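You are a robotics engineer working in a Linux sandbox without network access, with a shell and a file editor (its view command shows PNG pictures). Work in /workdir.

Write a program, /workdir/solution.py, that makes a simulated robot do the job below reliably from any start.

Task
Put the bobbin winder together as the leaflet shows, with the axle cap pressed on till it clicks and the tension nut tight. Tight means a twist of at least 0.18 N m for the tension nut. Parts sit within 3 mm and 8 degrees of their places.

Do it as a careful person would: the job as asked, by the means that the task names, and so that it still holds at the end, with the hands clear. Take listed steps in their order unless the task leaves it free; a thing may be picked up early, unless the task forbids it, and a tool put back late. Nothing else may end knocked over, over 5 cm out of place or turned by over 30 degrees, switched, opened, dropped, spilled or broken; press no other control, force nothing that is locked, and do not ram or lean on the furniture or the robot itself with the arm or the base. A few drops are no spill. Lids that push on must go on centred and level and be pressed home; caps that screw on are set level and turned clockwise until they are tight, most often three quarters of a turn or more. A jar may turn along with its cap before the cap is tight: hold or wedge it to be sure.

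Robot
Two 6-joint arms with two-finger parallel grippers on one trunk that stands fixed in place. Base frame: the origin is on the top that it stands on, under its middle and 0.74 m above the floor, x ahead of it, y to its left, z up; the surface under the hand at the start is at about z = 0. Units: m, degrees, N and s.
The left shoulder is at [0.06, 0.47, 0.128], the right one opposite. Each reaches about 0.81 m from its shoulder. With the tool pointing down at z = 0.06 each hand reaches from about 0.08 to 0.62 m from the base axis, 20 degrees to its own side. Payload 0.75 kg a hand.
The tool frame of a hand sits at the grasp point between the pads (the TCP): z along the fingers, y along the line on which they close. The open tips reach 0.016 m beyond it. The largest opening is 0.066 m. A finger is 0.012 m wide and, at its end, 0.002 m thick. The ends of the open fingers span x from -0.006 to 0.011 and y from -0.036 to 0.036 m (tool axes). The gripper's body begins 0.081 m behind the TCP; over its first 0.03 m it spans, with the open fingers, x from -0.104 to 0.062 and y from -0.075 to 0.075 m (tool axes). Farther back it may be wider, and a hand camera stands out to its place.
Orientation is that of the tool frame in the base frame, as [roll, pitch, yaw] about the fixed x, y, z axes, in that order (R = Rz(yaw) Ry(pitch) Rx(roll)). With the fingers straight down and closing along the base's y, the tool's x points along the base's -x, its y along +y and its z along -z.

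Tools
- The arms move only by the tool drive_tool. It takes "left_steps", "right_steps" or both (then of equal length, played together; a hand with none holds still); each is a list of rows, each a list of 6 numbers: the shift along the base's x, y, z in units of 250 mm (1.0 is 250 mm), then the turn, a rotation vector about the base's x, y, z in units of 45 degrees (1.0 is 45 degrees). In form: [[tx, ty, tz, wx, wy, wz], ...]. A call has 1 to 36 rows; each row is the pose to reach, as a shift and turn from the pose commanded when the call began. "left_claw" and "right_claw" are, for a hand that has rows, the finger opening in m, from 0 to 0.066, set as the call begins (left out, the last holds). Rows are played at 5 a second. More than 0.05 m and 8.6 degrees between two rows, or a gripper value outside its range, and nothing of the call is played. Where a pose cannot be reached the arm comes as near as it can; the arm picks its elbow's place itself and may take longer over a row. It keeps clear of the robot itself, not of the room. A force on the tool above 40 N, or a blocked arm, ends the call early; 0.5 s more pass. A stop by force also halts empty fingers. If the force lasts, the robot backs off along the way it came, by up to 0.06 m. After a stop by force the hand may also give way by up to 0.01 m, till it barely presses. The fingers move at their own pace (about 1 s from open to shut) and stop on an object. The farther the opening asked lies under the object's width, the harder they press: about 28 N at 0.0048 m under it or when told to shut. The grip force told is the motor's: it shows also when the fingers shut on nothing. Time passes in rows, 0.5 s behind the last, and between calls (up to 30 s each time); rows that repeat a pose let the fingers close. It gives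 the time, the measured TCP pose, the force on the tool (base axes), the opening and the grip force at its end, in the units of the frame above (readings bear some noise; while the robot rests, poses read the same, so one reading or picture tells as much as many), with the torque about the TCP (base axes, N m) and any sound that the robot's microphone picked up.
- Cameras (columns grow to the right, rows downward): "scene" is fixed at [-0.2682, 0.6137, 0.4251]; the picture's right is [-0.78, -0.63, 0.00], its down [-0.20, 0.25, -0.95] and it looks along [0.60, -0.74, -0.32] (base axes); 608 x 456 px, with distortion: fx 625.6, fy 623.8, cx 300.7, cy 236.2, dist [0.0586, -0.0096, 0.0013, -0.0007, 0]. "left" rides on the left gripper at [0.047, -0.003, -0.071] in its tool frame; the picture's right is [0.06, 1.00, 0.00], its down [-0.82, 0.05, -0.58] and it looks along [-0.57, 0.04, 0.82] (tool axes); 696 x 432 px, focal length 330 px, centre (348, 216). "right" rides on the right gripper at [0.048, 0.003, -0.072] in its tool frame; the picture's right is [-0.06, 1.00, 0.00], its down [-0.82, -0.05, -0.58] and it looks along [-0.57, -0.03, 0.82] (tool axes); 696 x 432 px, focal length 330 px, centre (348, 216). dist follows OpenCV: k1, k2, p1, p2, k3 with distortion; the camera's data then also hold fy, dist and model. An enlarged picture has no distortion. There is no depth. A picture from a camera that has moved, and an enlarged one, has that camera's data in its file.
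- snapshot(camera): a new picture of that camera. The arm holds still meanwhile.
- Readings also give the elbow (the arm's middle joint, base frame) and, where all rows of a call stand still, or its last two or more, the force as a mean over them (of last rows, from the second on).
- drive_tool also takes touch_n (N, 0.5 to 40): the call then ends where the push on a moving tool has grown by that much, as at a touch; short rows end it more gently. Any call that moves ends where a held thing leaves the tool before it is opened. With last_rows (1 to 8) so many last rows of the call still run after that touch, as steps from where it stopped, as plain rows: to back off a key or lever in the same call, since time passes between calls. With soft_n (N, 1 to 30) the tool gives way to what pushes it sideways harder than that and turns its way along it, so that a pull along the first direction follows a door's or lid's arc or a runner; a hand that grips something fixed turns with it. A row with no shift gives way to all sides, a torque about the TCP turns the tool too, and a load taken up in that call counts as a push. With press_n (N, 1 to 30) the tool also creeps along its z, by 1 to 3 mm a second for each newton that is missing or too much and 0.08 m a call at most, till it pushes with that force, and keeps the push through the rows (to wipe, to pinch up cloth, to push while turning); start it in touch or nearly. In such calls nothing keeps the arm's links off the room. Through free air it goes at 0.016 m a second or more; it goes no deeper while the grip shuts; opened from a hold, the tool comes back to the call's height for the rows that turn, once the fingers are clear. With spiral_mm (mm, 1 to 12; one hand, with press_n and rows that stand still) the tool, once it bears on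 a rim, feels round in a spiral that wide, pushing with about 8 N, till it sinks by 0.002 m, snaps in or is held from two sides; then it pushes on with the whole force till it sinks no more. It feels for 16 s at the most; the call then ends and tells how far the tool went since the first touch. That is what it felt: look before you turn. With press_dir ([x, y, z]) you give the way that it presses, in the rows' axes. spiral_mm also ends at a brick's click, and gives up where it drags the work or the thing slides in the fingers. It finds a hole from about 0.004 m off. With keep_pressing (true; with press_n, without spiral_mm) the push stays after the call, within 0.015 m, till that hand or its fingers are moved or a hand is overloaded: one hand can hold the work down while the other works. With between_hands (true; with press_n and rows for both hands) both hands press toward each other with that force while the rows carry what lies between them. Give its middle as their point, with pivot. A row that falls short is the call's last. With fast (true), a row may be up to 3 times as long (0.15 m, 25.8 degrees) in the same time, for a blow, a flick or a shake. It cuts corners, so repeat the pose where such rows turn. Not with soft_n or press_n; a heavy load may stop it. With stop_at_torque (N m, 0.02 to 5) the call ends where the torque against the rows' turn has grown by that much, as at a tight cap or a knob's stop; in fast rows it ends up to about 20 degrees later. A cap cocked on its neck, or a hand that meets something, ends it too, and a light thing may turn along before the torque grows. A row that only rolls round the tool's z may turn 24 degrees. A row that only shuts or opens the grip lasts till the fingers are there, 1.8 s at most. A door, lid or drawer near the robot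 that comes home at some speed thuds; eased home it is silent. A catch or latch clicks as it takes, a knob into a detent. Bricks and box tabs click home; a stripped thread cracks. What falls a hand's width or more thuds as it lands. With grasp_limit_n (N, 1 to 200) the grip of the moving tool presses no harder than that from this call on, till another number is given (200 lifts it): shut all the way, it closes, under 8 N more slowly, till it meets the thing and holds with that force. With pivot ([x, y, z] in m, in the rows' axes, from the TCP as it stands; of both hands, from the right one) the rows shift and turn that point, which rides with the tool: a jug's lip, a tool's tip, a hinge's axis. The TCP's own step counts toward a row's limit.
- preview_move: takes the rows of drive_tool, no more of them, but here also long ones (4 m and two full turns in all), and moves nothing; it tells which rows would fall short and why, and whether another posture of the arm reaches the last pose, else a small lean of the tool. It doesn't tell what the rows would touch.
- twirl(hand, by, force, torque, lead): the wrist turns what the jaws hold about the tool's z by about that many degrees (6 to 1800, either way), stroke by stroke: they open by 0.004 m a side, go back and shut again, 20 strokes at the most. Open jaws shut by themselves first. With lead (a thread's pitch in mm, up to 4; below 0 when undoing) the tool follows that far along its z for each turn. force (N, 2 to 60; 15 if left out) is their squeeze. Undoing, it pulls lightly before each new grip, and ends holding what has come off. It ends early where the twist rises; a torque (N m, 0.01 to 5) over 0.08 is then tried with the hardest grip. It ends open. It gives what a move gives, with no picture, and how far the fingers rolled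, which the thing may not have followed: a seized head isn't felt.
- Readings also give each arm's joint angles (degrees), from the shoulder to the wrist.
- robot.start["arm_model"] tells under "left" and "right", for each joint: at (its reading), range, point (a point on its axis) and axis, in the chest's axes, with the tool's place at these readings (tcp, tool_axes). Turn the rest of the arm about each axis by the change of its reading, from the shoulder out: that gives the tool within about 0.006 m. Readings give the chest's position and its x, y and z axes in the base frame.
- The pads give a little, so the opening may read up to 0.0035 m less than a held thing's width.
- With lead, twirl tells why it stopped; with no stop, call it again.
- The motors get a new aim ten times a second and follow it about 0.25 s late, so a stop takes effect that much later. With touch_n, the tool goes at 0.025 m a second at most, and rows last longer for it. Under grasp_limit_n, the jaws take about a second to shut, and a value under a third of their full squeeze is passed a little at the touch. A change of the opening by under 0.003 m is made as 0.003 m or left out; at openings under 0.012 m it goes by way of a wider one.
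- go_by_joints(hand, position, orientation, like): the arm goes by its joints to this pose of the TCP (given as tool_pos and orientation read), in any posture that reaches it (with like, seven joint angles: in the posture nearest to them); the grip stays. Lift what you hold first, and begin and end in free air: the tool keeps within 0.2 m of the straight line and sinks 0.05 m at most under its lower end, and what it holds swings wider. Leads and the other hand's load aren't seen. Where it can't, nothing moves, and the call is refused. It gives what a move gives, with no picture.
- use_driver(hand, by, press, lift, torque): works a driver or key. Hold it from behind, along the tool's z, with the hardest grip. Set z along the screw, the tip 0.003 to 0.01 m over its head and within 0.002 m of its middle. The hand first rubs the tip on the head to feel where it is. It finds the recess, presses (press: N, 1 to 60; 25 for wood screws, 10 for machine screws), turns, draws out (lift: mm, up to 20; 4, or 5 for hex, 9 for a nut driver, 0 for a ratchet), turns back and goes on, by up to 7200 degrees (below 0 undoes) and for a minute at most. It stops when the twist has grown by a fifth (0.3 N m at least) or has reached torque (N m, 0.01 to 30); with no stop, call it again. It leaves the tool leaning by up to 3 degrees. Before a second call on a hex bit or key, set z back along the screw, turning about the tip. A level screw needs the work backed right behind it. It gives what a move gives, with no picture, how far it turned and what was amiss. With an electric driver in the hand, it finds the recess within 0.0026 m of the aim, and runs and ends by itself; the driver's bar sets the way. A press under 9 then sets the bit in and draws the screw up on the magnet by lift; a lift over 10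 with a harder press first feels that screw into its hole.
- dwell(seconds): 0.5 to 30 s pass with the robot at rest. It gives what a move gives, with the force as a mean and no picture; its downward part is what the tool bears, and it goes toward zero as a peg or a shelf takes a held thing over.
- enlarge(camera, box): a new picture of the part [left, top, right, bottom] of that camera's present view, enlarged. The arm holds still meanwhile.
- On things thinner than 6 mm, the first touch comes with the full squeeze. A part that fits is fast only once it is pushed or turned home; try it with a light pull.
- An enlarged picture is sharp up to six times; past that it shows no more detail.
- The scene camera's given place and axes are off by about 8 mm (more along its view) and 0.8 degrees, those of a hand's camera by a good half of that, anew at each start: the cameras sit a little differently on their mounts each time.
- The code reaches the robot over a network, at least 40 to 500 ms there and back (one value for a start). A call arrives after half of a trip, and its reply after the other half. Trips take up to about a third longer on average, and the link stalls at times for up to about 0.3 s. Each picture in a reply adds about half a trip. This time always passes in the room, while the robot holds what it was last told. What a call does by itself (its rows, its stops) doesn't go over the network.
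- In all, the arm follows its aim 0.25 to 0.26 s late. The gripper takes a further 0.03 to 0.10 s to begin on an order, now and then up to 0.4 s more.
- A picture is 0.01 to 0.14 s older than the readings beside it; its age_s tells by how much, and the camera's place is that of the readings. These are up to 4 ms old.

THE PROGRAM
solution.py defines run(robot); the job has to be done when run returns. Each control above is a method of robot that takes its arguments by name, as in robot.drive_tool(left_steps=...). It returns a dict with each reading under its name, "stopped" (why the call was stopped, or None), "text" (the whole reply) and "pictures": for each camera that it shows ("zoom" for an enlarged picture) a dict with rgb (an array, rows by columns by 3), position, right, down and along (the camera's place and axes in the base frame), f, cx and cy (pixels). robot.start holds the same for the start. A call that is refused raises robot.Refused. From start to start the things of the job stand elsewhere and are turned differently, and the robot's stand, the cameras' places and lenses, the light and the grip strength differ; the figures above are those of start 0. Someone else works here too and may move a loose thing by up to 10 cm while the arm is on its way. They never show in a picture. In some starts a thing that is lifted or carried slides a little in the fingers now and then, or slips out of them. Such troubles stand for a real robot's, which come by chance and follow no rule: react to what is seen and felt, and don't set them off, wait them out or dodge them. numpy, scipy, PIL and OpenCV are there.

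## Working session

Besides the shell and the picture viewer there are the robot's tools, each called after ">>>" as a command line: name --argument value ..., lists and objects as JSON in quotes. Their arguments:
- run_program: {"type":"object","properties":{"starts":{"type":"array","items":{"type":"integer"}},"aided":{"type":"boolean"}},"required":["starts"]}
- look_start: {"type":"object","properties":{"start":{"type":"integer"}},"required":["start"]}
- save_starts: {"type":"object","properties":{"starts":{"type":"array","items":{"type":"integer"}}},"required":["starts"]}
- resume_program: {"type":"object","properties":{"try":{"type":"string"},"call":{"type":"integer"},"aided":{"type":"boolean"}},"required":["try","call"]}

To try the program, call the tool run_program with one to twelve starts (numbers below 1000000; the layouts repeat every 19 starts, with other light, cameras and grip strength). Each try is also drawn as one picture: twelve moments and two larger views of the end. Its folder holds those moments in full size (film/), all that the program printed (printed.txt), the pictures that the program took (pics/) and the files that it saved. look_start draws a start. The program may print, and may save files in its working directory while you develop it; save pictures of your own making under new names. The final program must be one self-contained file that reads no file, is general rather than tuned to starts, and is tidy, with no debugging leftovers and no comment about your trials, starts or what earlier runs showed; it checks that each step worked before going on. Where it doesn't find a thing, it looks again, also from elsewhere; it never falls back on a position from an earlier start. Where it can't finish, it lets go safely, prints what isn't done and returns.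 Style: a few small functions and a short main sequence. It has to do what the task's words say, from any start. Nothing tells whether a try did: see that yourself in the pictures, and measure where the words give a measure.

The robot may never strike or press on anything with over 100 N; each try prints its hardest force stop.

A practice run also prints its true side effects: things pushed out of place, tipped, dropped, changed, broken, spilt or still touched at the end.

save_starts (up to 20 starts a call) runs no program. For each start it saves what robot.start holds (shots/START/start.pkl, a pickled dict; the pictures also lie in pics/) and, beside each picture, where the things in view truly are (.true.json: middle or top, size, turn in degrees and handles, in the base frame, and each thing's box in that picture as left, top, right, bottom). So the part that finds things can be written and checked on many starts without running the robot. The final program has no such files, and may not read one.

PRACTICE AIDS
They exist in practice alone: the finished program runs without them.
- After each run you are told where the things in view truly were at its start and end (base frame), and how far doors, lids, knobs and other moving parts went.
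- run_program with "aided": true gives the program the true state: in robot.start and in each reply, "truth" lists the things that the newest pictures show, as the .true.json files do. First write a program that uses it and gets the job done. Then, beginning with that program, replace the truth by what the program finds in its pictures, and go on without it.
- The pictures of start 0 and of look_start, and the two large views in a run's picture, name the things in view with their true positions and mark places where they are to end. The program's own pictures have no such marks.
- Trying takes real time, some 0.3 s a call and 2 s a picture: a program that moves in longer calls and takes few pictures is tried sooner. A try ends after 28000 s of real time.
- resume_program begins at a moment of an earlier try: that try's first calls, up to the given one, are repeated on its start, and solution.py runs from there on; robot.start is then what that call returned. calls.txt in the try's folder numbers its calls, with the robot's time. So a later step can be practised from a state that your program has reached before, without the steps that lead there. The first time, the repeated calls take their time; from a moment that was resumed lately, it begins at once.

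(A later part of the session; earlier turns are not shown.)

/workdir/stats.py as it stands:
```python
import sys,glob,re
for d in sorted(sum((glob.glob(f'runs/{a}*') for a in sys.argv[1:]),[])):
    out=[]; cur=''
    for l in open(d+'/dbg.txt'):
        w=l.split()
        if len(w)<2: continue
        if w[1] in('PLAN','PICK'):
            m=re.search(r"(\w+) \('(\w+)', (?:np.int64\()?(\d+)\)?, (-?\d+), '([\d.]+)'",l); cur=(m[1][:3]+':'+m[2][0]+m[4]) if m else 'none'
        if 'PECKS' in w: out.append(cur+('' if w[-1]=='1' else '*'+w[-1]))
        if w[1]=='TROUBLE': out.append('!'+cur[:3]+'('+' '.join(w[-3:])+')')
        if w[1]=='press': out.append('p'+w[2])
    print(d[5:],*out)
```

>>> run_program --starts '[113,114,115,117,118,119,120,121,122,124,127,128]'

```text
start 113: the program ran to its end; ended at 763 s after 490 calls; force stops 0; side effects: none; picture: runs/039_start113/film.png
truly, at the start (base frame, m): winder base middle [0.292, 0.028, 0.042], turned -90.0 degrees; crank wheel middle [0.364, -0.164, 0.027], turned 74.0 degrees; tyred spindle middle [0.236, -0.212, 0.027], turned 105.0 degrees; brass bobbin middle [0.222, -0.142, 0.02], turned -90.0 degrees; tension disc middle [0.292, 0.278, 0.016], turned -90.0 degrees; tension disc middle [0.292, 0.208, 0.016], turned -90.0 degrees; spool felt middle [0.367, 0.278, 0.017], turned -90.0 degrees; thread spool middle [0.417, 0.156, 0.034], turned 148.0 degrees; axle cap middle [0.109, -0.104, 0.008], turned 63.0 degrees; tension nut middle [0.14, 0.142, 0.014], turned 7.0 degrees; bobbin winder board middle [0.292, 0.028, 0.009], turned -90.0 degrees; bobbin winder leaflet middle [0.576, 0.034, 0.133], turned -89.0 degrees; blue toddler t-shirt middle [0.339, -0.456, 0.032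], its own corners (two of the hem, then the upper outer ends) [[0.418, -0.452, 0.001], [0.346, -0.46, 0.001], [0.29, -0.358, 0.001], [0.394, -0.533, 0.001]], the middle of its top edge [0.255, -0.433, 0.005], 20% lying open
truly, at the end (base frame, m): winder base middle [0.292, 0.029, 0.042], turned -90.0 degrees; crank wheel middle [0.291, -0.023, 0.051], turned -90.0 degrees; tyred spindle middle [0.292, 0.035, 0.051], turned -136.0 degrees; brass bobbin middle [0.292, 0.035, 0.062], turned 13.0 degrees; tension disc middle [0.259, 0.091, 0.05], turned -111.0 degrees; tension disc middle [0.26, 0.091, 0.046], turned -141.0 degrees; spool felt middle [0.324, 0.106, 0.029], turned -48.0 degrees; thread spool middle [0.324, 0.107, 0.059], turned 174.0 degrees; axle cap middle [0.292, -0.023, 0.069], turned -177.0 degrees; tension nut middle [0.26, 0.091, 0.059], turned -9.0 degrees; blue toddler t-shirt middle [0.339, -0.456, 0.032], its own corners (two of the hem, then the upper outer ends) [[0.418, -0.452, 0.001], [0.346, -0.46, 0.001], [0.29, -0.358, 0.001], [0.394, -0.533, 0.001]], the middle of its top edge [0.255, -0.433, 0.005], 20% lying open; bobbin winder board middle [0.292, 0.028, 0.009], turned -90.0 degrees
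The bobbin winder is put together.

start 114: the program ran to its end; ended at 821 s after 518 calls; force stops 0; side effects: none; picture: runs/039_start114/film.png
truly, at the start (base frame, m): winder base middle [0.233, -0.012, 0.042], turned 132.0 degrees; crank wheel middle [0.364, -0.224, 0.027], turned -129.0 degrees; tyred spindle middle [0.268, -0.295, 0.027], turned 55.0 degrees; brass bobbin middle [0.219, -0.2, 0.02], turned -89.0 degrees; tension disc middle [0.28, 0.221, 0.016], turned -89.0 degrees; tension disc middle [0.281, 0.151, 0.016], turned -89.0 degrees; spool felt middle [0.355, 0.223, 0.017], turned -89.0 degrees; thread spool middle [0.401, 0.022, 0.034], turned -130.0 degrees; axle cap middle [0.129, -0.238, 0.014], turned 19.0 degrees; tension nut middle [0.388, 0.303, 0.008], turned 83.0 degrees; bobbin winder board middle [0.285, -0.029, 0.009], turned -89.0 degrees; bobbin winder leaflet middle [0.578, -0.042, 0.133], turned -88.0 degrees; blue toddler t-shirt middle [0.339, -0.506, 0.032], its own corners (two of the hem, then the upper outer ends) [[0.418, -0.501, 0.001], [0.346, -0.51, 0.001], [0.29, -0.408, 0.001], [0.394, -0.583, 0.001]], the middle of its top edge [0.255, -0.483, 0.005], 20% lying open
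truly, at the end (base frame, m): winder base middle [0.232, -0.012, 0.042], turned 132.0 degrees; crank wheel middle [0.198, 0.027, 0.051], turned 129.0 degrees; tyred spindle middle [0.237, -0.017, 0.051], turned 53.0 degrees; brass bobbin middle [0.236, -0.017, 0.062], turned 46.0 degrees; tension disc middle [0.298, -0.037, 0.05], turned 140.0 degrees; tension disc middle [0.298, -0.037, 0.046], turned -65.0 degrees; spool felt middle [0.26, -0.091, 0.029], turned 30.0 degrees; thread spool middle [0.26, -0.093, 0.059], turned -164.0 degrees; axle cap middle [0.198, 0.027, 0.069], turned -53.0 degrees; tension nut middle [0.298, -0.038, 0.059], turned -53.0 degrees; blue toddler t-shirt middle [0.339, -0.506, 0.032], its own corners (two of the hem, then the upper outer ends) [[0.418, -0.501, 0.001], [0.346, -0.51, 0.001], [0.29, -0.408, 0.001], [0.394, -0.583, 0.001]], the middle of its top edge [0.255, -0.483, 0.005], 20% lying open; bobbin winder board middle [0.285, -0.028, 0.009], turned -89.0 degrees
The bobbin winder is put together.

start 115: the program ran to its end; ended at 915 s after 520 calls; force stops 0; side effects: none; picture: runs/039_start115/film.png
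truly, at the start (base frame, m): winder base middle [0.242, -0.022, 0.042], turned -90.0 degrees; crank wheel middle [0.359, -0.246, 0.027], turned 90.0 degrees; tyred spindle middle [0.145, -0.077, 0.027], turned 100.0 degrees; brass bobbin middle [0.172, -0.192, 0.02], turned -90.0 degrees; tension disc middle [0.242, 0.228, 0.016], turned -90.0 degrees; tension disc middle [0.242, 0.158, 0.016], turned -90.0 degrees; spool felt middle [0.317, 0.228, 0.017], turned -90.0 degrees; thread spool middle [0.347, -0.081, 0.034], turned 79.0 degrees; axle cap middle [0.045, -0.09, 0.008], turned 33.0 degrees; tension nut middle [0.062, 0.077, 0.008], turned -168.0 degrees; bobbin winder leaflet middle [0.524, -0.022, 0.133], turned -89.0 degrees; bobbin winder board middle [0.242, -0.022, 0.009], turned -90.0 degrees
truly, at the end (base frame, m): winder base middle [0.244, -0.021, 0.042], turned -91.0 degrees; crank wheel middle [0.243, -0.073, 0.051], turned -89.0 degrees; tyred spindle middle [0.244, -0.015, 0.051], turned 101.0 degrees; brass bobbin middle [0.243, -0.015, 0.062], turned -85.0 degrees; tension disc middle [0.213, 0.042, 0.05], turned -90.0 degrees; tension disc middle [0.213, 0.042, 0.046], turned -125.0 degrees; spool felt middle [0.277, 0.056, 0.029], turned -30.0 degrees; thread spool middle [0.278, 0.056, 0.059], turned -28.0 degrees; axle cap middle [0.243, -0.073, 0.069], turned -38.0 degrees; tension nut middle [0.213, 0.042, 0.059], turned 176.0 degrees; blue toddler t-shirt middle [0.289, -0.506, 0.032], its own corners (two of the hem, then the upper outer ends) [[0.368, -0.502, 0.001], [0.296, -0.51, 0.001], [0.24, -0.408, 0.001], [0.344, -0.583, 0.001]], the middle of its top edge [0.205, -0.483, 0.005], 20% lying open; bobbin winder board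 middle [0.242, -0.023, 0.009], turned -90.0 degrees; bobbin winder leaflet middle [0.524, -0.022, 0.133], turned -89.0 degrees
The bobbin winder is put together.

start 117: the program ran to its end; ended at 798 s after 530 calls; force stops 0; side effects: none; picture: runs/039_start117/film.png
truly, at the start (base frame, m): winder base middle [0.292, -0.022, 0.042], turned -90.0 degrees; crank wheel middle [0.372, -0.238, 0.027], turned -110.0 degrees; tyred spindle middle [0.183, -0.088, 0.027], turned -105.0 degrees; brass bobbin middle [0.222, -0.192, 0.02], turned -90.0 degrees; tension disc middle [0.292, 0.228, 0.016], turned -90.0 degrees; tension disc middle [0.292, 0.158, 0.016], turned -90.0 degrees; spool felt middle [0.367, 0.228, 0.017], turned -90.0 degrees; thread spool middle [0.426, 0.203, 0.034], turned 70.0 degrees; axle cap middle [0.197, -0.011, 0.014], turned -30.0 degrees; tension nut middle [0.153, 0.124, 0.014], turned -60.0 degrees; bobbin winder board middle [0.292, -0.022, 0.009], turned -90.0 degrees; bobbin winder leaflet middle [0.577, -0.017, 0.133], turned -92.0 degrees
truly, at the end (base frame, m): winder base middle [0.292, -0.023, 0.042], turned -90.0 degrees; crank wheel middle [0.292, -0.074, 0.051], turned -88.0 degrees; tyred spindle middle [0.292, -0.017, 0.051], turned -151.0 degrees; brass bobbin middle [0.292, -0.017, 0.062], turned -159.0 degrees; tension disc middle [0.259, 0.039, 0.05], turned -104.0 degrees; tension disc middle [0.259, 0.04, 0.046], turned -95.0 degrees; spool felt middle [0.323, 0.056, 0.029], turned -27.0 degrees; thread spool middle [0.324, 0.056, 0.059], turned -138.0 degrees; axle cap middle [0.292, -0.075, 0.069], turned 73.0 degrees; tension nut middle [0.259, 0.039, 0.059], turned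 -172.0 degrees; blue toddler t-shirt middle [0.339, -0.506, 0.032], its own corners (two of the hem, then the upper outer ends) [[0.418, -0.501, 0.001], [0.346, -0.51, 0.001], [0.29, -0.408, 0.001], [0.394, -0.583, 0.001]], the middle of its top edge [0.255, -0.483, 0.005], 20% lying open; bobbin winder board middle [0.292, -0.023, 0.009], turned -90.0 degrees
The bobbin winder is put together.

start 118: the program ran to its end; ended at 965 s after 578 calls; force stops 0; side effects: none; picture: runs/039_start118/film.png
truly, at the start (base frame, m): winder base middle [0.242, 0.028, 0.042], turned -90.0 degrees; crank wheel middle [0.279, -0.167, 0.027], turned 150.0 degrees; tyred spindle middle [0.109, 0.071, 0.027], turned 68.0 degrees; brass bobbin middle [0.172, -0.142, 0.02], turned -90.0 degrees; tension disc middle [0.242, 0.278, 0.016], turned -90.0 degrees; tension disc middle [0.242, 0.208, 0.016], turned -90.0 degrees; spool felt middle [0.317, 0.278, 0.017], turned -90.0 degrees; thread spool middle [0.39, 0.038, 0.034], turned 95.0 degrees; axle cap middle [0.07, -0.305, 0.008], turned 125.0 degrees; tension nut middle [0.194, 0.308, 0.014], turned 177.0 degrees; bobbin winder board middle [0.242, 0.028, 0.009], turned -90.0 degrees; bobbin winder leaflet middle [0.528, 0.091, 0.133], turned -90.0 degrees
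truly, at the end (base frame, m): winder base middle [0.242, 0.028, 0.042], turned -90.0 degrees; crank wheel middle [0.242, -0.024, 0.051], turned -88.0 degrees; tyred spindle middle [0.242, 0.034, 0.051], turned 54.0 degrees; brass bobbin middle [0.242, 0.034, 0.062], turned -91.0 degrees; tension disc middle [0.21, 0.09, 0.05], turned -61.0 degrees; tension disc middle [0.209, 0.089, 0.046], turned -78.0 degrees; spool felt middle [0.273, 0.107, 0.029], turned -178.0 degrees; thread spool middle [0.274, 0.106, 0.059], turned 92.0 degrees; axle cap middle [0.242, -0.024, 0.069], turned -7.0 degrees; tension nut middle [0.21, 0.09, 0.059], turned 85.0 degrees; blue toddler t-shirt middle [0.289, -0.456, 0.032], its own corners (two of the hem, then the upper outer ends) [[0.368, -0.452, 0.001], [0.296, -0.46, 0.001], [0.24, -0.358, 0.001], [0.344, -0.533, 0.001]], the middle of its top edge [0.205, -0.433, 0.005], 20% lying open; bobbin winder leaflet middle [0.528, 0.091, 0.133], turned -90.0 degrees; bobbin winder board middle [0.243, 0.028, 0.009], turned -90.0 degrees
the tension nut is not where it was; trying again
The bobbin winder is put together.

start 119: the program ran to its end; ended at 838 s after 503 calls; force stops 0; side effects: none; picture: runs/039_start119/film.png
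truly, at the start (base frame, m): winder base middle [0.297, -0.107, 0.042], turned 177.0 degrees; crank wheel middle [0.361, -0.259, 0.027], turned 8.0 degrees; tyred spindle middle [0.141, -0.158, 0.027], turned 177.0 degrees; brass bobbin middle [0.222, -0.242, 0.02], turned -90.0 degrees; tension disc middle [0.292, 0.178, 0.016], turned -90.0 degrees; tension disc middle [0.292, 0.108, 0.016], turned -90.0 degrees; spool felt middle [0.367, 0.178, 0.017], turned -90.0 degrees; thread spool middle [0.394, 0.01, 0.034], turned 177.0 degrees; axle cap middle [0.09, -0.223, 0.008], turned -30.0 degrees; tension nut middle [0.227, 0.263, 0.008], turned -161.0 degrees; bobbin winder board middle [0.292, -0.072, 0.009], turned -90.0 degrees; bobbin winder leaflet middle [0.578, -0.079, 0.133], turned -90.0 degrees; blue toddler t-shirt middle [0.339, -0.556, 0.032], its own corners (two of the hem, then the upper outer ends) [[0.418, -0.552, 0.001], [0.346, -0.56, 0.001], [0.29, -0.458, 0.001], [0.394, -0.633, 0.001]], the middle of its top edge [0.255, -0.533, 0.005], 20% lying open
truly, at the end (base frame, m): winder base middle [0.298, -0.107, 0.042], turned 176.0 degrees; crank wheel middle [0.246, -0.104, 0.051], turned 178.0 degrees; tyred spindle middle [0.304, -0.107, 0.051], turned -172.0 degrees; brass bobbin middle [0.304, -0.108, 0.062], turned -100.0 degrees; tension disc middle [0.362, -0.079, 0.046], turned 110.0 degrees; tension disc middle [0.361, -0.079, 0.05], turned 131.0 degrees; spool felt middle [0.374, -0.144, 0.029], turned -79.0 degrees; thread spool middle [0.374, -0.144, 0.059], turned -161.0 degrees; axle cap middle [0.246, -0.104, 0.07], turned -3.0 degrees; tension nut middle [0.362, -0.079, 0.059], turned 25.0 degrees; blue toddler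 t-shirt middle [0.339, -0.556, 0.032], its own corners (two of the hem, then the upper outer ends) [[0.418, -0.552, 0.001], [0.346, -0.56, 0.001], [0.29, -0.458, 0.001], [0.394, -0.633, 0.001]], the middle of its top edge [0.255, -0.533, 0.005], 20% lying open; bobbin winder board middle [0.293, -0.072, 0.009], turned -90.0 degrees; bobbin winder leaflet middle [0.578, -0.079, 0.133], turned -90.0 degrees
The bobbin winder is put together.

start 120: the program ran to its end; ended at 808 s after 523 calls; force stops 0; side effects: none; picture: runs/039_start120/film.png
truly, at the start (base frame, m): winder base middle [0.243, -0.056, 0.042], turned -90.0 degrees; crank wheel middle [0.275, -0.272, 0.027], turned -112.0 degrees; tyred spindle middle [0.118, -0.183, 0.027], turned -38.0 degrees; brass bobbin middle [0.173, -0.226, 0.02], turned -90.0 degrees; tension disc middle [0.243, 0.194, 0.016], turned -90.0 degrees; tension disc middle [0.243, 0.124, 0.016], turned -90.0 degrees; spool felt middle [0.318, 0.194, 0.017], turned -90.0 degrees; thread spool middle [0.366, -0.01, 0.034], turned 92.0 degrees; axle cap middle [0.111, -0.317, 0.014], turned 5.0 degrees; tension nut middle [0.386, 0.233, 0.014], turned -49.0 degrees; bobbin winder board middle [0.243, -0.056, 0.009], turned -90.0 degrees; bobbin winder leaflet middle [0.532, -0.004, 0.133], turned -89.0 degrees; blue toddler t-shirt middle [0.289, -0.556, 0.032], its own corners (two of the hem, then the upper outer ends) [[0.368, -0.552, 0.001], [0.296, -0.56, 0.001], [0.24, -0.458, 0.001], [0.344, -0.633, 0.001]], the middle of its top edge [0.205, -0.533, 0.005], 20% lying open
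truly, at the end (base frame, m): winder base middle [0.243, -0.056, 0.042], turned -90.0 degrees; crank wheel middle [0.243, -0.109, 0.051], turned -90.0 degrees; tyred spindle middle [0.243, -0.051, 0.051], turned -41.0 degrees; brass bobbin middle [0.243, -0.051, 0.062], turned -87.0 degrees; tension disc middle [0.211, 0.006, 0.046], turned -75.0 degrees; tension disc middle [0.212, 0.006, 0.05], turned -69.0 degrees; spool felt middle [0.275, 0.022, 0.029], turned -177.0 degrees; thread spool middle [0.276, 0.021, 0.059], turned 35.0 degrees; axle cap middle [0.243, -0.108, 0.069], turned 39.0 degrees; tension nut middle [0.211, 0.006, 0.059], turned 82.0 degrees; blue toddler t-shirt middle [0.289, -0.556, 0.032], its own corners (two of the hem, then the upper outer ends) [[0.368, -0.552, 0.001], [0.296, -0.56, 0.001], [0.24, -0.458, 0.001], [0.344, -0.633, 0.001]], the middle of its top edge [0.205, -0.533, 0.005], 20% lying open; bobbin winder board middle [0.243, -0.056, 0.009], turned -90.0 degrees
The bobbin winder is put together.

start 121: the program ran to its end; ended at 796 s after 484 calls; force stops 0; side effects: none; picture: runs/039_start121/film.png
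truly, at the start (base frame, m): winder base middle [0.292, -0.072, 0.042], turned -90.0 degrees; crank wheel middle [0.363, -0.283, 0.027], turned 46.0 degrees; tyred spindle middle [0.076, -0.25, 0.021], turned -156.0 degrees; brass bobbin middle [0.222, -0.242, 0.02], turned -90.0 degrees; tension disc middle [0.292, 0.178, 0.016], turned -90.0 degrees; tension disc middle [0.292, 0.108, 0.016], turned -90.0 degrees; spool felt middle [0.367, 0.178, 0.017], turned -90.0 degrees; thread spool middle [0.416, -0.091, 0.034], turned 83.0 degrees; axle cap middle [0.183, -0.094, 0.014], turned 99.0 degrees; tension nut middle [0.447, -0.048, 0.014], turned -3.0 degrees; bobbin winder board middle [0.292, -0.072, 0.009], turned -90.0 degrees; bobbin winder leaflet middle [0.579, -0.072, 0.133], turned -89.0 degrees; blue toddler t-shirt middle [0.339, -0.556, 0.032], its own corners (two of the hem, then the upper outer ends) [[0.418, -0.552, 0.001], [0.346, -0.56, 0.001], [0.29, -0.458, 0.001], [0.394, -0.633, 0.001]], the middle of its top edge [0.255, -0.533, 0.005], 20% lying open
truly, at the end (base frame, m): winder base middle [0.292, -0.072, 0.042], turned -89.0 degrees; crank wheel middle [0.292, -0.124, 0.051], turned -89.0 degrees; tyred spindle middle [0.292, -0.066, 0.051], turned -154.0 degrees; brass bobbin middle [0.292, -0.066, 0.062], turned -84.0 degrees; tension disc middle [0.26, -0.01, 0.046], turned -102.0 degrees; tension disc middle [0.258, -0.01, 0.05], turned -94.0 degrees; spool felt middle [0.324, 0.007, 0.029], turned -164.0 degrees; thread spool middle [0.323, 0.007, 0.059], turned 27.0 degrees; axle cap middle [0.293, -0.124, 0.07], turned 174.0 degrees; tension nut middle [0.259, -0.01, 0.059], turned -56.0 degrees; blue toddler t-shirt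 middle [0.339, -0.556, 0.032], its own corners (two of the hem, then the upper outer ends) [[0.418, -0.552, 0.001], [0.346, -0.56, 0.001], [0.29, -0.458, 0.001], [0.394, -0.633, 0.001]], the middle of its top edge [0.255, -0.533, 0.005], 20% lying open; bobbin winder board middle [0.293, -0.071, 0.009], turned -90.0 degrees; bobbin winder leaflet middle [0.579, -0.072, 0.133], turned -89.0 degrees
The bobbin winder is put together.

start 122: the program ran to its end; ended at 875 s after 555 calls; force stops 0; side effects: none; picture: runs/039_start122/film.png
truly, at the start (base frame, m): winder base middle [0.213, 0.019, 0.042], turned 180.0 degrees; crank wheel middle [0.341, -0.159, 0.027], turned -89.0 degrees; tyred spindle middle [0.089, -0.266, 0.027], turned 151.0 degrees; brass bobbin middle [0.172, -0.143, 0.02], turned -88.0 degrees; tension disc middle [0.227, 0.279, 0.016], turned -88.0 degrees; tension disc middle [0.23, 0.209, 0.016], turned -88.0 degrees; spool felt middle [0.302, 0.282, 0.017], turned -88.0 degrees; thread spool middle [0.184, 0.157, 0.034], turned -75.0 degrees; axle cap middle [0.086, -0.201, 0.014], turned -171.0 degrees; tension nut middle [0.399, 0.274, 0.011], turned -22.0 degrees; bobbin winder leaflet middle [0.522, 0.028, 0.133], turned -90.0 degrees; bobbin winder board middle [0.236, 0.029, 0.009], turned -88.0 degrees; blue toddler t-shirt middle [0.289, -0.456, 0.032], its own corners (two of the hem, then the upper outer ends) [[0.368, -0.452, 0.001], [0.296, -0.46, 0.001], [0.24, -0.358, 0.001], [0.344, -0.533, 0.001]], the middle of its top edge [0.205, -0.433, 0.005], 20% lying open
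truly, at the end (base frame, m): winder base middle [0.213, 0.019, 0.042], turned 180.0 degrees; crank wheel middle [0.161, 0.019, 0.051], turned 178.0 degrees; tyred spindle middle [0.219, 0.019, 0.051], turned 45.0 degrees; brass bobbin middle [0.219, 0.019, 0.062], turned -82.0 degrees; tension disc middle [0.275, 0.052, 0.05], turned -162.0 degrees; spool felt middle [0.291, -0.013, 0.029], turned -130.0 degrees; thread spool middle [0.291, -0.013, 0.059], turned -90.0 degrees; axle cap middle [0.161, 0.019, 0.069], turned -171.0 degrees; tension nut middle [0.275, 0.051, 0.059], turned -57.0 degrees; blue toddler t-shirt middle [0.289, -0.456, 0.032], its own corners (two of the hem, then the upper outer ends) [[0.368, -0.452, 0.001], [0.296, -0.46, 0.001], [0.24, -0.358, 0.001], [0.344, -0.533, 0.001]], the middle of its top edge [0.205, -0.433, 0.005], 20% lying open; bobbin winder board middle [0.236, 0.029, 0.009], turned -88.0 degrees; bobbin winder leaflet middle [0.522, 0.028, 0.133], turned -90.0 degrees
the crank wheel is not where it was; trying again
The bobbin winder is put together.

start 124: the program ran to its end; ended at 941 s after 636 calls; force stops 0; side effects: none; picture: runs/039_start124/film.png
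truly, at the start (base frame, m): winder base middle [0.205, 0.015, 0.042], turned -24.0 degrees; crank wheel middle [0.33, -0.166, 0.027], turned -90.0 degrees; tyred spindle middle [0.158, -0.306, 0.027], turned 177.0 degrees; brass bobbin middle [0.172, -0.192, 0.02], turned -90.0 degrees; tension disc middle [0.242, 0.228, 0.016], turned -90.0 degrees; tension disc middle [0.242, 0.158, 0.016], turned -90.0 degrees; spool felt middle [0.317, 0.228, 0.017], turned -90.0 degrees; thread spool middle [0.383, 0.031, 0.034], turned 10.0 degrees; axle cap middle [0.082, -0.215, 0.014], turned -168.0 degrees; tension nut middle [0.183, 0.316, 0.008], turned 147.0 degrees; bobbin winder leaflet middle [0.53, -0.003, 0.133], turned -88.0 degrees; bobbin winder board middle [0.242, -0.022, 0.009], turned -90.0 degrees; blue toddler t-shirt middle [0.289, -0.506, 0.032], its own corners (two of the hem, then the upper outer ends) [[0.368, -0.502, 0.001], [0.296, -0.51, 0.001], [0.24, -0.408, 0.001], [0.344, -0.583, 0.001]], the middle of its top edge [0.205, -0.483, 0.005], 20% lying open
truly, at the end (base frame, m): winder base middle [0.205, 0.015, 0.042], turned -27.0 degrees; crank wheel middle [0.251, -0.009, 0.051], turned -28.0 degrees; tyred spindle middle [0.199, 0.017, 0.051], turned 167.0 degrees; brass bobbin middle [0.2, 0.017, 0.062], turned -151.0 degrees; tension disc middle [0.135, 0.013, 0.05], turned 115.0 degrees; tension disc middle [0.134, 0.013, 0.046], turned 173.0 degrees; spool felt middle [0.149, 0.077, 0.029], turned -25.0 degrees; thread spool middle [0.149, 0.079, 0.059], turned 153.0 degrees; axle cap middle [0.251, -0.009, 0.069], turned -39.0 degrees; tension nut middle [0.135, 0.014, 0.059], turned 139.0 degrees; blue toddler t-shirt middle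 [0.289, -0.506, 0.032], its own corners (two of the hem, then the upper outer ends) [[0.368, -0.502, 0.001], [0.296, -0.51, 0.001], [0.24, -0.408, 0.001], [0.344, -0.583, 0.001]], the middle of its top edge [0.205, -0.483, 0.005], 20% lying open; bobbin winder board middle [0.243, -0.027, 0.009], turned -90.0 degrees
The bobbin winder is put together.

start 127: the program ran to its end; ended at 848 s after 501 calls; force stops 0; side effects: none; picture: runs/039_start127/film.png
truly, at the start (base frame, m): winder base middle [0.232, -0.002, 0.042], turned 179.0 degrees; crank wheel middle [0.362, -0.236, 0.027], turned 143.0 degrees; tyred spindle middle [0.146, -0.187, 0.027], turned -166.0 degrees; brass bobbin middle [0.222, -0.192, 0.02], turned -90.0 degrees; tension disc middle [0.292, 0.228, 0.016], turned -90.0 degrees; tension disc middle [0.292, 0.158, 0.016], turned -90.0 degrees; spool felt middle [0.367, 0.228, 0.017], turned -90.0 degrees; thread spool middle [0.399, 0.047, 0.034], turned -63.0 degrees; axle cap middle [0.041, -0.154, 0.008], turned 153.0 degrees; tension nut middle [0.213, 0.099, 0.014], turned -1.0 degrees; bobbin winder board middle [0.292, -0.022, 0.009], turned -90.0 degrees; bobbin winder leaflet middle [0.58, -0.01, 0.133], turned -89.0 degrees; blue toddler t-shirt middle [0.339, -0.506, 0.032], its own corners (two of the hem, then the upper outer ends) [[0.418, -0.501, 0.001], [0.346, -0.51, 0.001], [0.29, -0.408, 0.001], [0.394, -0.583, 0.001]], the middle of its top edge [0.255, -0.483, 0.005], 20% lying open
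truly, at the end (base frame, m): winder base middle [0.232, -0.001, 0.042], turned -180.0 degrees; crank wheel middle [0.18, -0.001, 0.051], turned -179.0 degrees; tyred spindle middle [0.238, -0.001, 0.051], turned -138.0 degrees; brass bobbin middle [0.238, -0.001, 0.062], turned -88.0 degrees; tension disc middle [0.294, 0.03, 0.05], turned 170.0 degrees; tension disc middle [0.294, 0.031, 0.046], turned 174.0 degrees; spool felt middle [0.31, -0.033, 0.029], turned -135.0 degrees; thread spool middle [0.31, -0.034, 0.059], turned -106.0 degrees; axle cap middle [0.18, -0.001, 0.069], turned -176.0 degrees; tension nut middle [0.294, 0.031, 0.059], turned -98.0 degrees; blue toddler t-shirt middle [0.339, -0.506, 0.032], its own corners (two of the hem, then the upper outer ends) [[0.418, -0.501, 0.001], [0.346, -0.51, 0.001], [0.29, -0.408, 0.001], [0.394, -0.583, 0.001]], the middle of its top edge [0.255, -0.483, 0.005], 20% lying open; bobbin winder board middle [0.292, -0.023, 0.009], turned -90.0 degrees
The bobbin winder is put together.

start 128: the program ran to its end; ended at 927 s after 595 calls; force stops 0; side effects: none; picture: runs/039_start128/film.png
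truly, at the start (base frame, m): winder base middle [0.415, 0.042, 0.042], turned 83.0 degrees; crank wheel middle [0.412, -0.183, 0.027], turned -131.0 degrees; tyred spindle middle [0.161, -0.105, 0.021], turned 116.0 degrees; brass bobbin middle [0.272, -0.142, 0.02], turned -90.0 degrees; tension disc middle [0.342, 0.278, 0.016], turned -90.0 degrees; tension disc middle [0.342, 0.208, 0.016], turned -90.0 degrees; spool felt middle [0.417, 0.278, 0.017], turned -90.0 degrees; thread spool middle [0.298, 0.135, 0.034], turned -21.0 degrees; axle cap middle [0.25, -0.016, 0.014], turned -143.0 degrees; tension nut middle [0.243, 0.097, 0.014], turned -53.0 degrees; bobbin winder board middle [0.342, 0.028, 0.009], turned -90.0 degrees; bobbin winder leaflet middle [0.622, 0.028, 0.133], turned -90.0 degrees
truly, at the end (base frame, m): winder base middle [0.414, 0.042, 0.042], turned 82.0 degrees; crank wheel middle [0.421, 0.094, 0.051], turned 82.0 degrees; tyred spindle middle [0.413, 0.036, 0.051], turned 66.0 degrees; brass bobbin middle [0.414, 0.036, 0.062], turned 37.0 degrees; tension disc middle [0.437, -0.024, 0.046], turned -143.0 degrees; tension disc middle [0.436, -0.023, 0.05], turned 108.0 degrees; spool felt middle [0.371, -0.031, 0.029], turned 100.0 degrees; thread spool middle [0.372, -0.03, 0.059], turned 135.0 degrees; axle cap middle [0.421, 0.094, 0.07], turned -162.0 degrees; tension nut middle [0.437, -0.024, 0.059], turned -91.0 degrees; blue toddler t-shirt middle [0.389, -0.456, 0.032], its own corners (two of the hem, then the upper outer ends) [[0.468, -0.451, 0.001], [0.396, -0.46, 0.001], [0.34, -0.358, 0.001], [0.444, -0.533, 0.001]], the middle of its top edge [0.305, -0.433, 0.005], 20% lying open; bobbin winder board middle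 [0.343, 0.029, 0.009], turned -90.0 degrees
the tyred spindle is not where it was; trying again
The bobbin winder is put together.
```

```bash
cd /workdir; python3 stats.py 039 | cut -c1-200; grep -h HANDLE runs/039*/dbg.txt | awk '{print $3}' | paste -sd' '; grep -E "STROKE|\] stroke" runs/039*124*/dbg.txt | cut -c3-40 | paste -sd'|'; grep "base moved" runs/039*124*/dbg.txt | cut -c1-90
```

```text
039_start113 spi:r0 whe:r0 cap:r24 p6 dis:l0 dis:l0 nut:l12 bob:r0 fel:l0 spo:l0
039_start114 spi:r0 whe:r12 cap:r12 p6 dis:l0 dis:l0 nut:l12 bob:r0 fel:l12 spo:r12
039_start115 spi:r12 whe:r0 cap:r-44 p6 dis:l0 dis:l0 nut:l34 bob:r0 fel:l0 spo:r12
039_start117 spi:r0 whe:r0 cap:r0 p6 dis:l0 dis:l0 nut:l12 bob:r0*2 fel:l0 spo:l0*2
039_start118 spi:l24 whe:r0 cap:r34*9 p6 dis:l0 dis:l0 !nut(where it was) nut:l0 bob:r0 fel:l0 spo:l12
039_start119 spi:r12 whe:r0 cap:r12 dis:l24 dis:l24 nut:l24 bob:r0 fel:r-44*4 spo:r12
039_start120 spi:r12 whe:r0 cap:r24*3 p6 dis:l0 dis:l0 nut:l12 bob:r0 fel:l0 spo:r0
039_start121 spi:r24 whe:r0*2 cap:r0 dis:l0 dis:l0 nut:l-44 bob:r0 fel:l0*2 spo:r0
039_start122 spi:r12 !whe(where it was) whe:r12 cap:r24 p6 dis:l0 dis:l0 nut:r12 bob:r0 fel:l0*2 spo:l0
039_start124 spi:r12 whe:r0 cap:r12 p6 dis:l-24 dis:l24 nut:l24 bob:r12*2 fel:l12 spo:l12
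039_start127 spi:r0 whe:r12 cap:r34 p6 dis:l0 dis:l0 nut:l0 bob:r0*4 fel:l0 spo:l12
039_start128 !spi(where it was) spi:r34 whe:r-34 cap:l0 p6 dis:l-24 dis:l24 nut:r-12 bob:r24 fel:l12 spo:l12
0.0 -1.9 2.0 2.0 -0.0 2.0 2.0 -0.0 -2.0 0.0 0.0 -42.0 -6.0 -2.0
[254] STROKE left 26 67.5 14|[265] stroke -1.3 -0.3 0.5 0.01 24.6|[272] stroke -1.1 0.8 -1.4 0.02 24.3|[289] stroke -1.3 -0.6 0.8 0.04 24.3|[303] stroke -0.9 1.3 -0.8 0.00 24.3|[319] stroke -1.4 -0.3 -0.5 0.08 24.3|[326] stroke -1.4 0.4 -0.1 0.06 24.6|[333] stroke -1.1 0.6 -0.5 0.00 24.6|[340] stroke -1.5 0.6 -0.0 0.07 24.6|[349] stroke -2.0 0.1 -0.0 0.03 24.3|[358] stroke -2.5 -1.0 1.6 0.05 24.3|[366] stroke -2.0 0.7 -0.0 0.02 24.6|[374] stroke -2.1 0.8 -0.3 0.03 24.6|[381] stroke -1.9 1.4 -0.7 0.04 24.6|[388] stroke -2.5 0.6 -0.2 0.03 24.3|[395] stroke -2.5 0.8 -0.7 0.03 24.3|[402] stroke -2.8 0.7 -0.6 0.03 24.6|[410] stroke -2.8 -0.2 0.9 0.04 24.6|[423] stroke -2.8 0.1 -0.1 0.03 24.6|[433] stroke -2.5 0.6 -0.6 0.06 24.6|[442] stroke -2.1 0.9 -1.1 0.04 25.0|[447] stroke -2.7 0.5 -0.2 -0.00 24.6|[461] stroke -2.8 0.5 -0.7 0.04 24.6|[468] stroke -2.8 0.5 0.2 0.04 24.3|[475] stroke -2.8 0.5 0.2 0.08 24.6|[482] stroke -2.7 0.8 -0.5 -0.00 24.6|[492] stroke -2.6 0.3 -1.4 0.06 24.6|[500] stroke -2.8 0.1 -0.8 -0.02 24.6|[507] stroke -2.1 1.3 -0.5 0.03 24.6|[517] stroke -2.3 0.7 -1.7 0.03 24.6|[531] stroke -2.4 0.6 -0.1 0.04 24.3
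  [73] base moved 1.5 1.2 0.2 -0.39 -0.09 0.01 share 0.82 269 sd 0.04 0.05 0.09 sight 260
  [105] base moved -1.5 -1.3 -0.2 0.20 -0.19 -0.12 share 0.91 271 sd 0.12 0.11 0.22 sight 
  [131] base moved 0.7 2.2 1.3 -0.09 0.01 0.14 share 1.00 186 sd 0.09 0.13 0.18 sight 118
  [147] base moved -0.1 -0.8 -1.8 0.37 0.05 -0.01 share 0.96 193 sd 0.10 0.07 0.12 sight 1
  [174] base moved 0.0 -1.7 1.3 -0.36 0.02 0.01 share 0.99 166 sd 0.36 0.23 0.44 sight 121
  [203] base moved 0.2 0.3 -0.3 0.48 0.36 -0.17 share 0.94 199 sd 0.13 0.08 0.16 sight 140
  [225] base moved -1.2 -0.5 -0.1 -0.69 -0.38 0.33 share 0.82 206 sd 0.14 0.11 0.18 sight 
  [241] base moved 0.9 -0.4 0.5 0.69 0.05 -0.38 share 0.96 217 sd 0.05 0.06 0.19 sight 126
  [258] base moved -0.3 -0.0 -0.4 0.02 0.13 -0.11 share 0.99 206 sd 0.06 0.05 0.17 sight 1
  [543] base moved -1.0 0.2 -0.7 -0.45 -0.20 -2.09 share 0.76 179 sd 0.21 0.11 0.29 sight 
  [559] base moved 1.4 0.4 1.2 0.09 -0.00 0.01 share 0.98 187 sd 0.09 0.06 0.15 sight 116
  [592] base moved -0.4 0.0 -0.5 0.30 0.40 -0.14 share 0.93 167 sd 0.14 0.10 0.20 sight 12
  [624] base moved -0.4 -0.4 -0.4 0.03 0.07 -0.01 share 0.90 131 sd 0.09 0.13 0.37 sight 1
```

```bash
cd /workdir && sed -n '/PLAN axle cap/,/PLAN tension disc/p' runs/039*118*/dbg.txt | grep -vE "measure axle" | cut -c1-130 | head -50
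```

```text
  [120] PLAN axle cap ('right', np.int64(45), 34, '3.5')
  [126] at grasp 0.2 -0.5 -0.3
  [129] in hand -1.5 -0.1 18.0 axis 34.0 0.2 gap 21.0
  [132] base moved -0.2 -1.6 1.2 0.01 -0.08 -0.09 share 1.00 127 sd 0.14 0.16 0.16 sight 104
  [134] in hand -1.5 -0.1 17.9 axis 34.0 0.3 gap 21.0
  [136] in hand -1.5 -0.1 17.9 axis 34.0 0.2 gap 21.0
  [140] over pin -0.0 0.0 -0.9
  [141] lowered 0.3 0.3 5.7
  [143] in hand -1.5 -0.1 17.9 axis 34.0 0.2 gap 21.0
  [145] over pin 0.3 -0.4 -0.7
  [146] lowered -0.1 0.3 5.3
  [148] in hand -1.5 -0.1 17.9 axis 34.0 0.2 gap 21.0
  [153] over pin -1.1 0.7 0.0
  [154] lowered -1.2 0.9 5.4
  [156] in hand -1.7 -0.1 17.8 axis 35.4 0.2 gap 21.0
  [161] over pin -0.4 -1.1 -0.4
  [162] lowered -0.3 -0.1 4.9
  [164] in hand -1.7 -0.1 17.8 axis 35.3 0.4 gap 21.0
  [169] over pin 0.5 1.0 0.3
  [170] lowered 1.7 3.0 6.6
  [172] in hand -1.7 -0.1 17.8 axis 35.4 0.4 gap 21.0
  [176] over pin -2.0 -0.1 -0.1
  [177] lowered -0.8 0.8 5.3
  [179] in hand -1.7 -0.2 17.8 axis 35.3 0.6 gap 21.0
  [184] over pin 1.4 -1.4 -0.0
  [185] lowered 0.9 0.8 6.2
  [187] in hand -1.7 -0.2 17.8 axis 35.3 0.6 gap 21.0
  [193] over pin -1.0 1.8 -1.2
  [194] lowered 0.6 4.0 6.8
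  [196] in hand -1.7 -0.1 17.8 axis 35.4 0.5 gap 21.0
  [198] over pin -0.9 -2.2 -0.6
  [199] lowered -0.8 -1.0 1.2
  [200] seated short -0.2 PECKS 9
  [210] base moved 0.6 0.3 0.6 -0.11 -0.16 0.08 share 0.91 190 sd 0.06 0.31 0.16 sight 125
  [217] press 6 1.1 1.1 0.1 [1.7, 5.8, 12.9] snap
  [221] PLAN tension disc ('left', np.int64(300), 0, '0.0')
```

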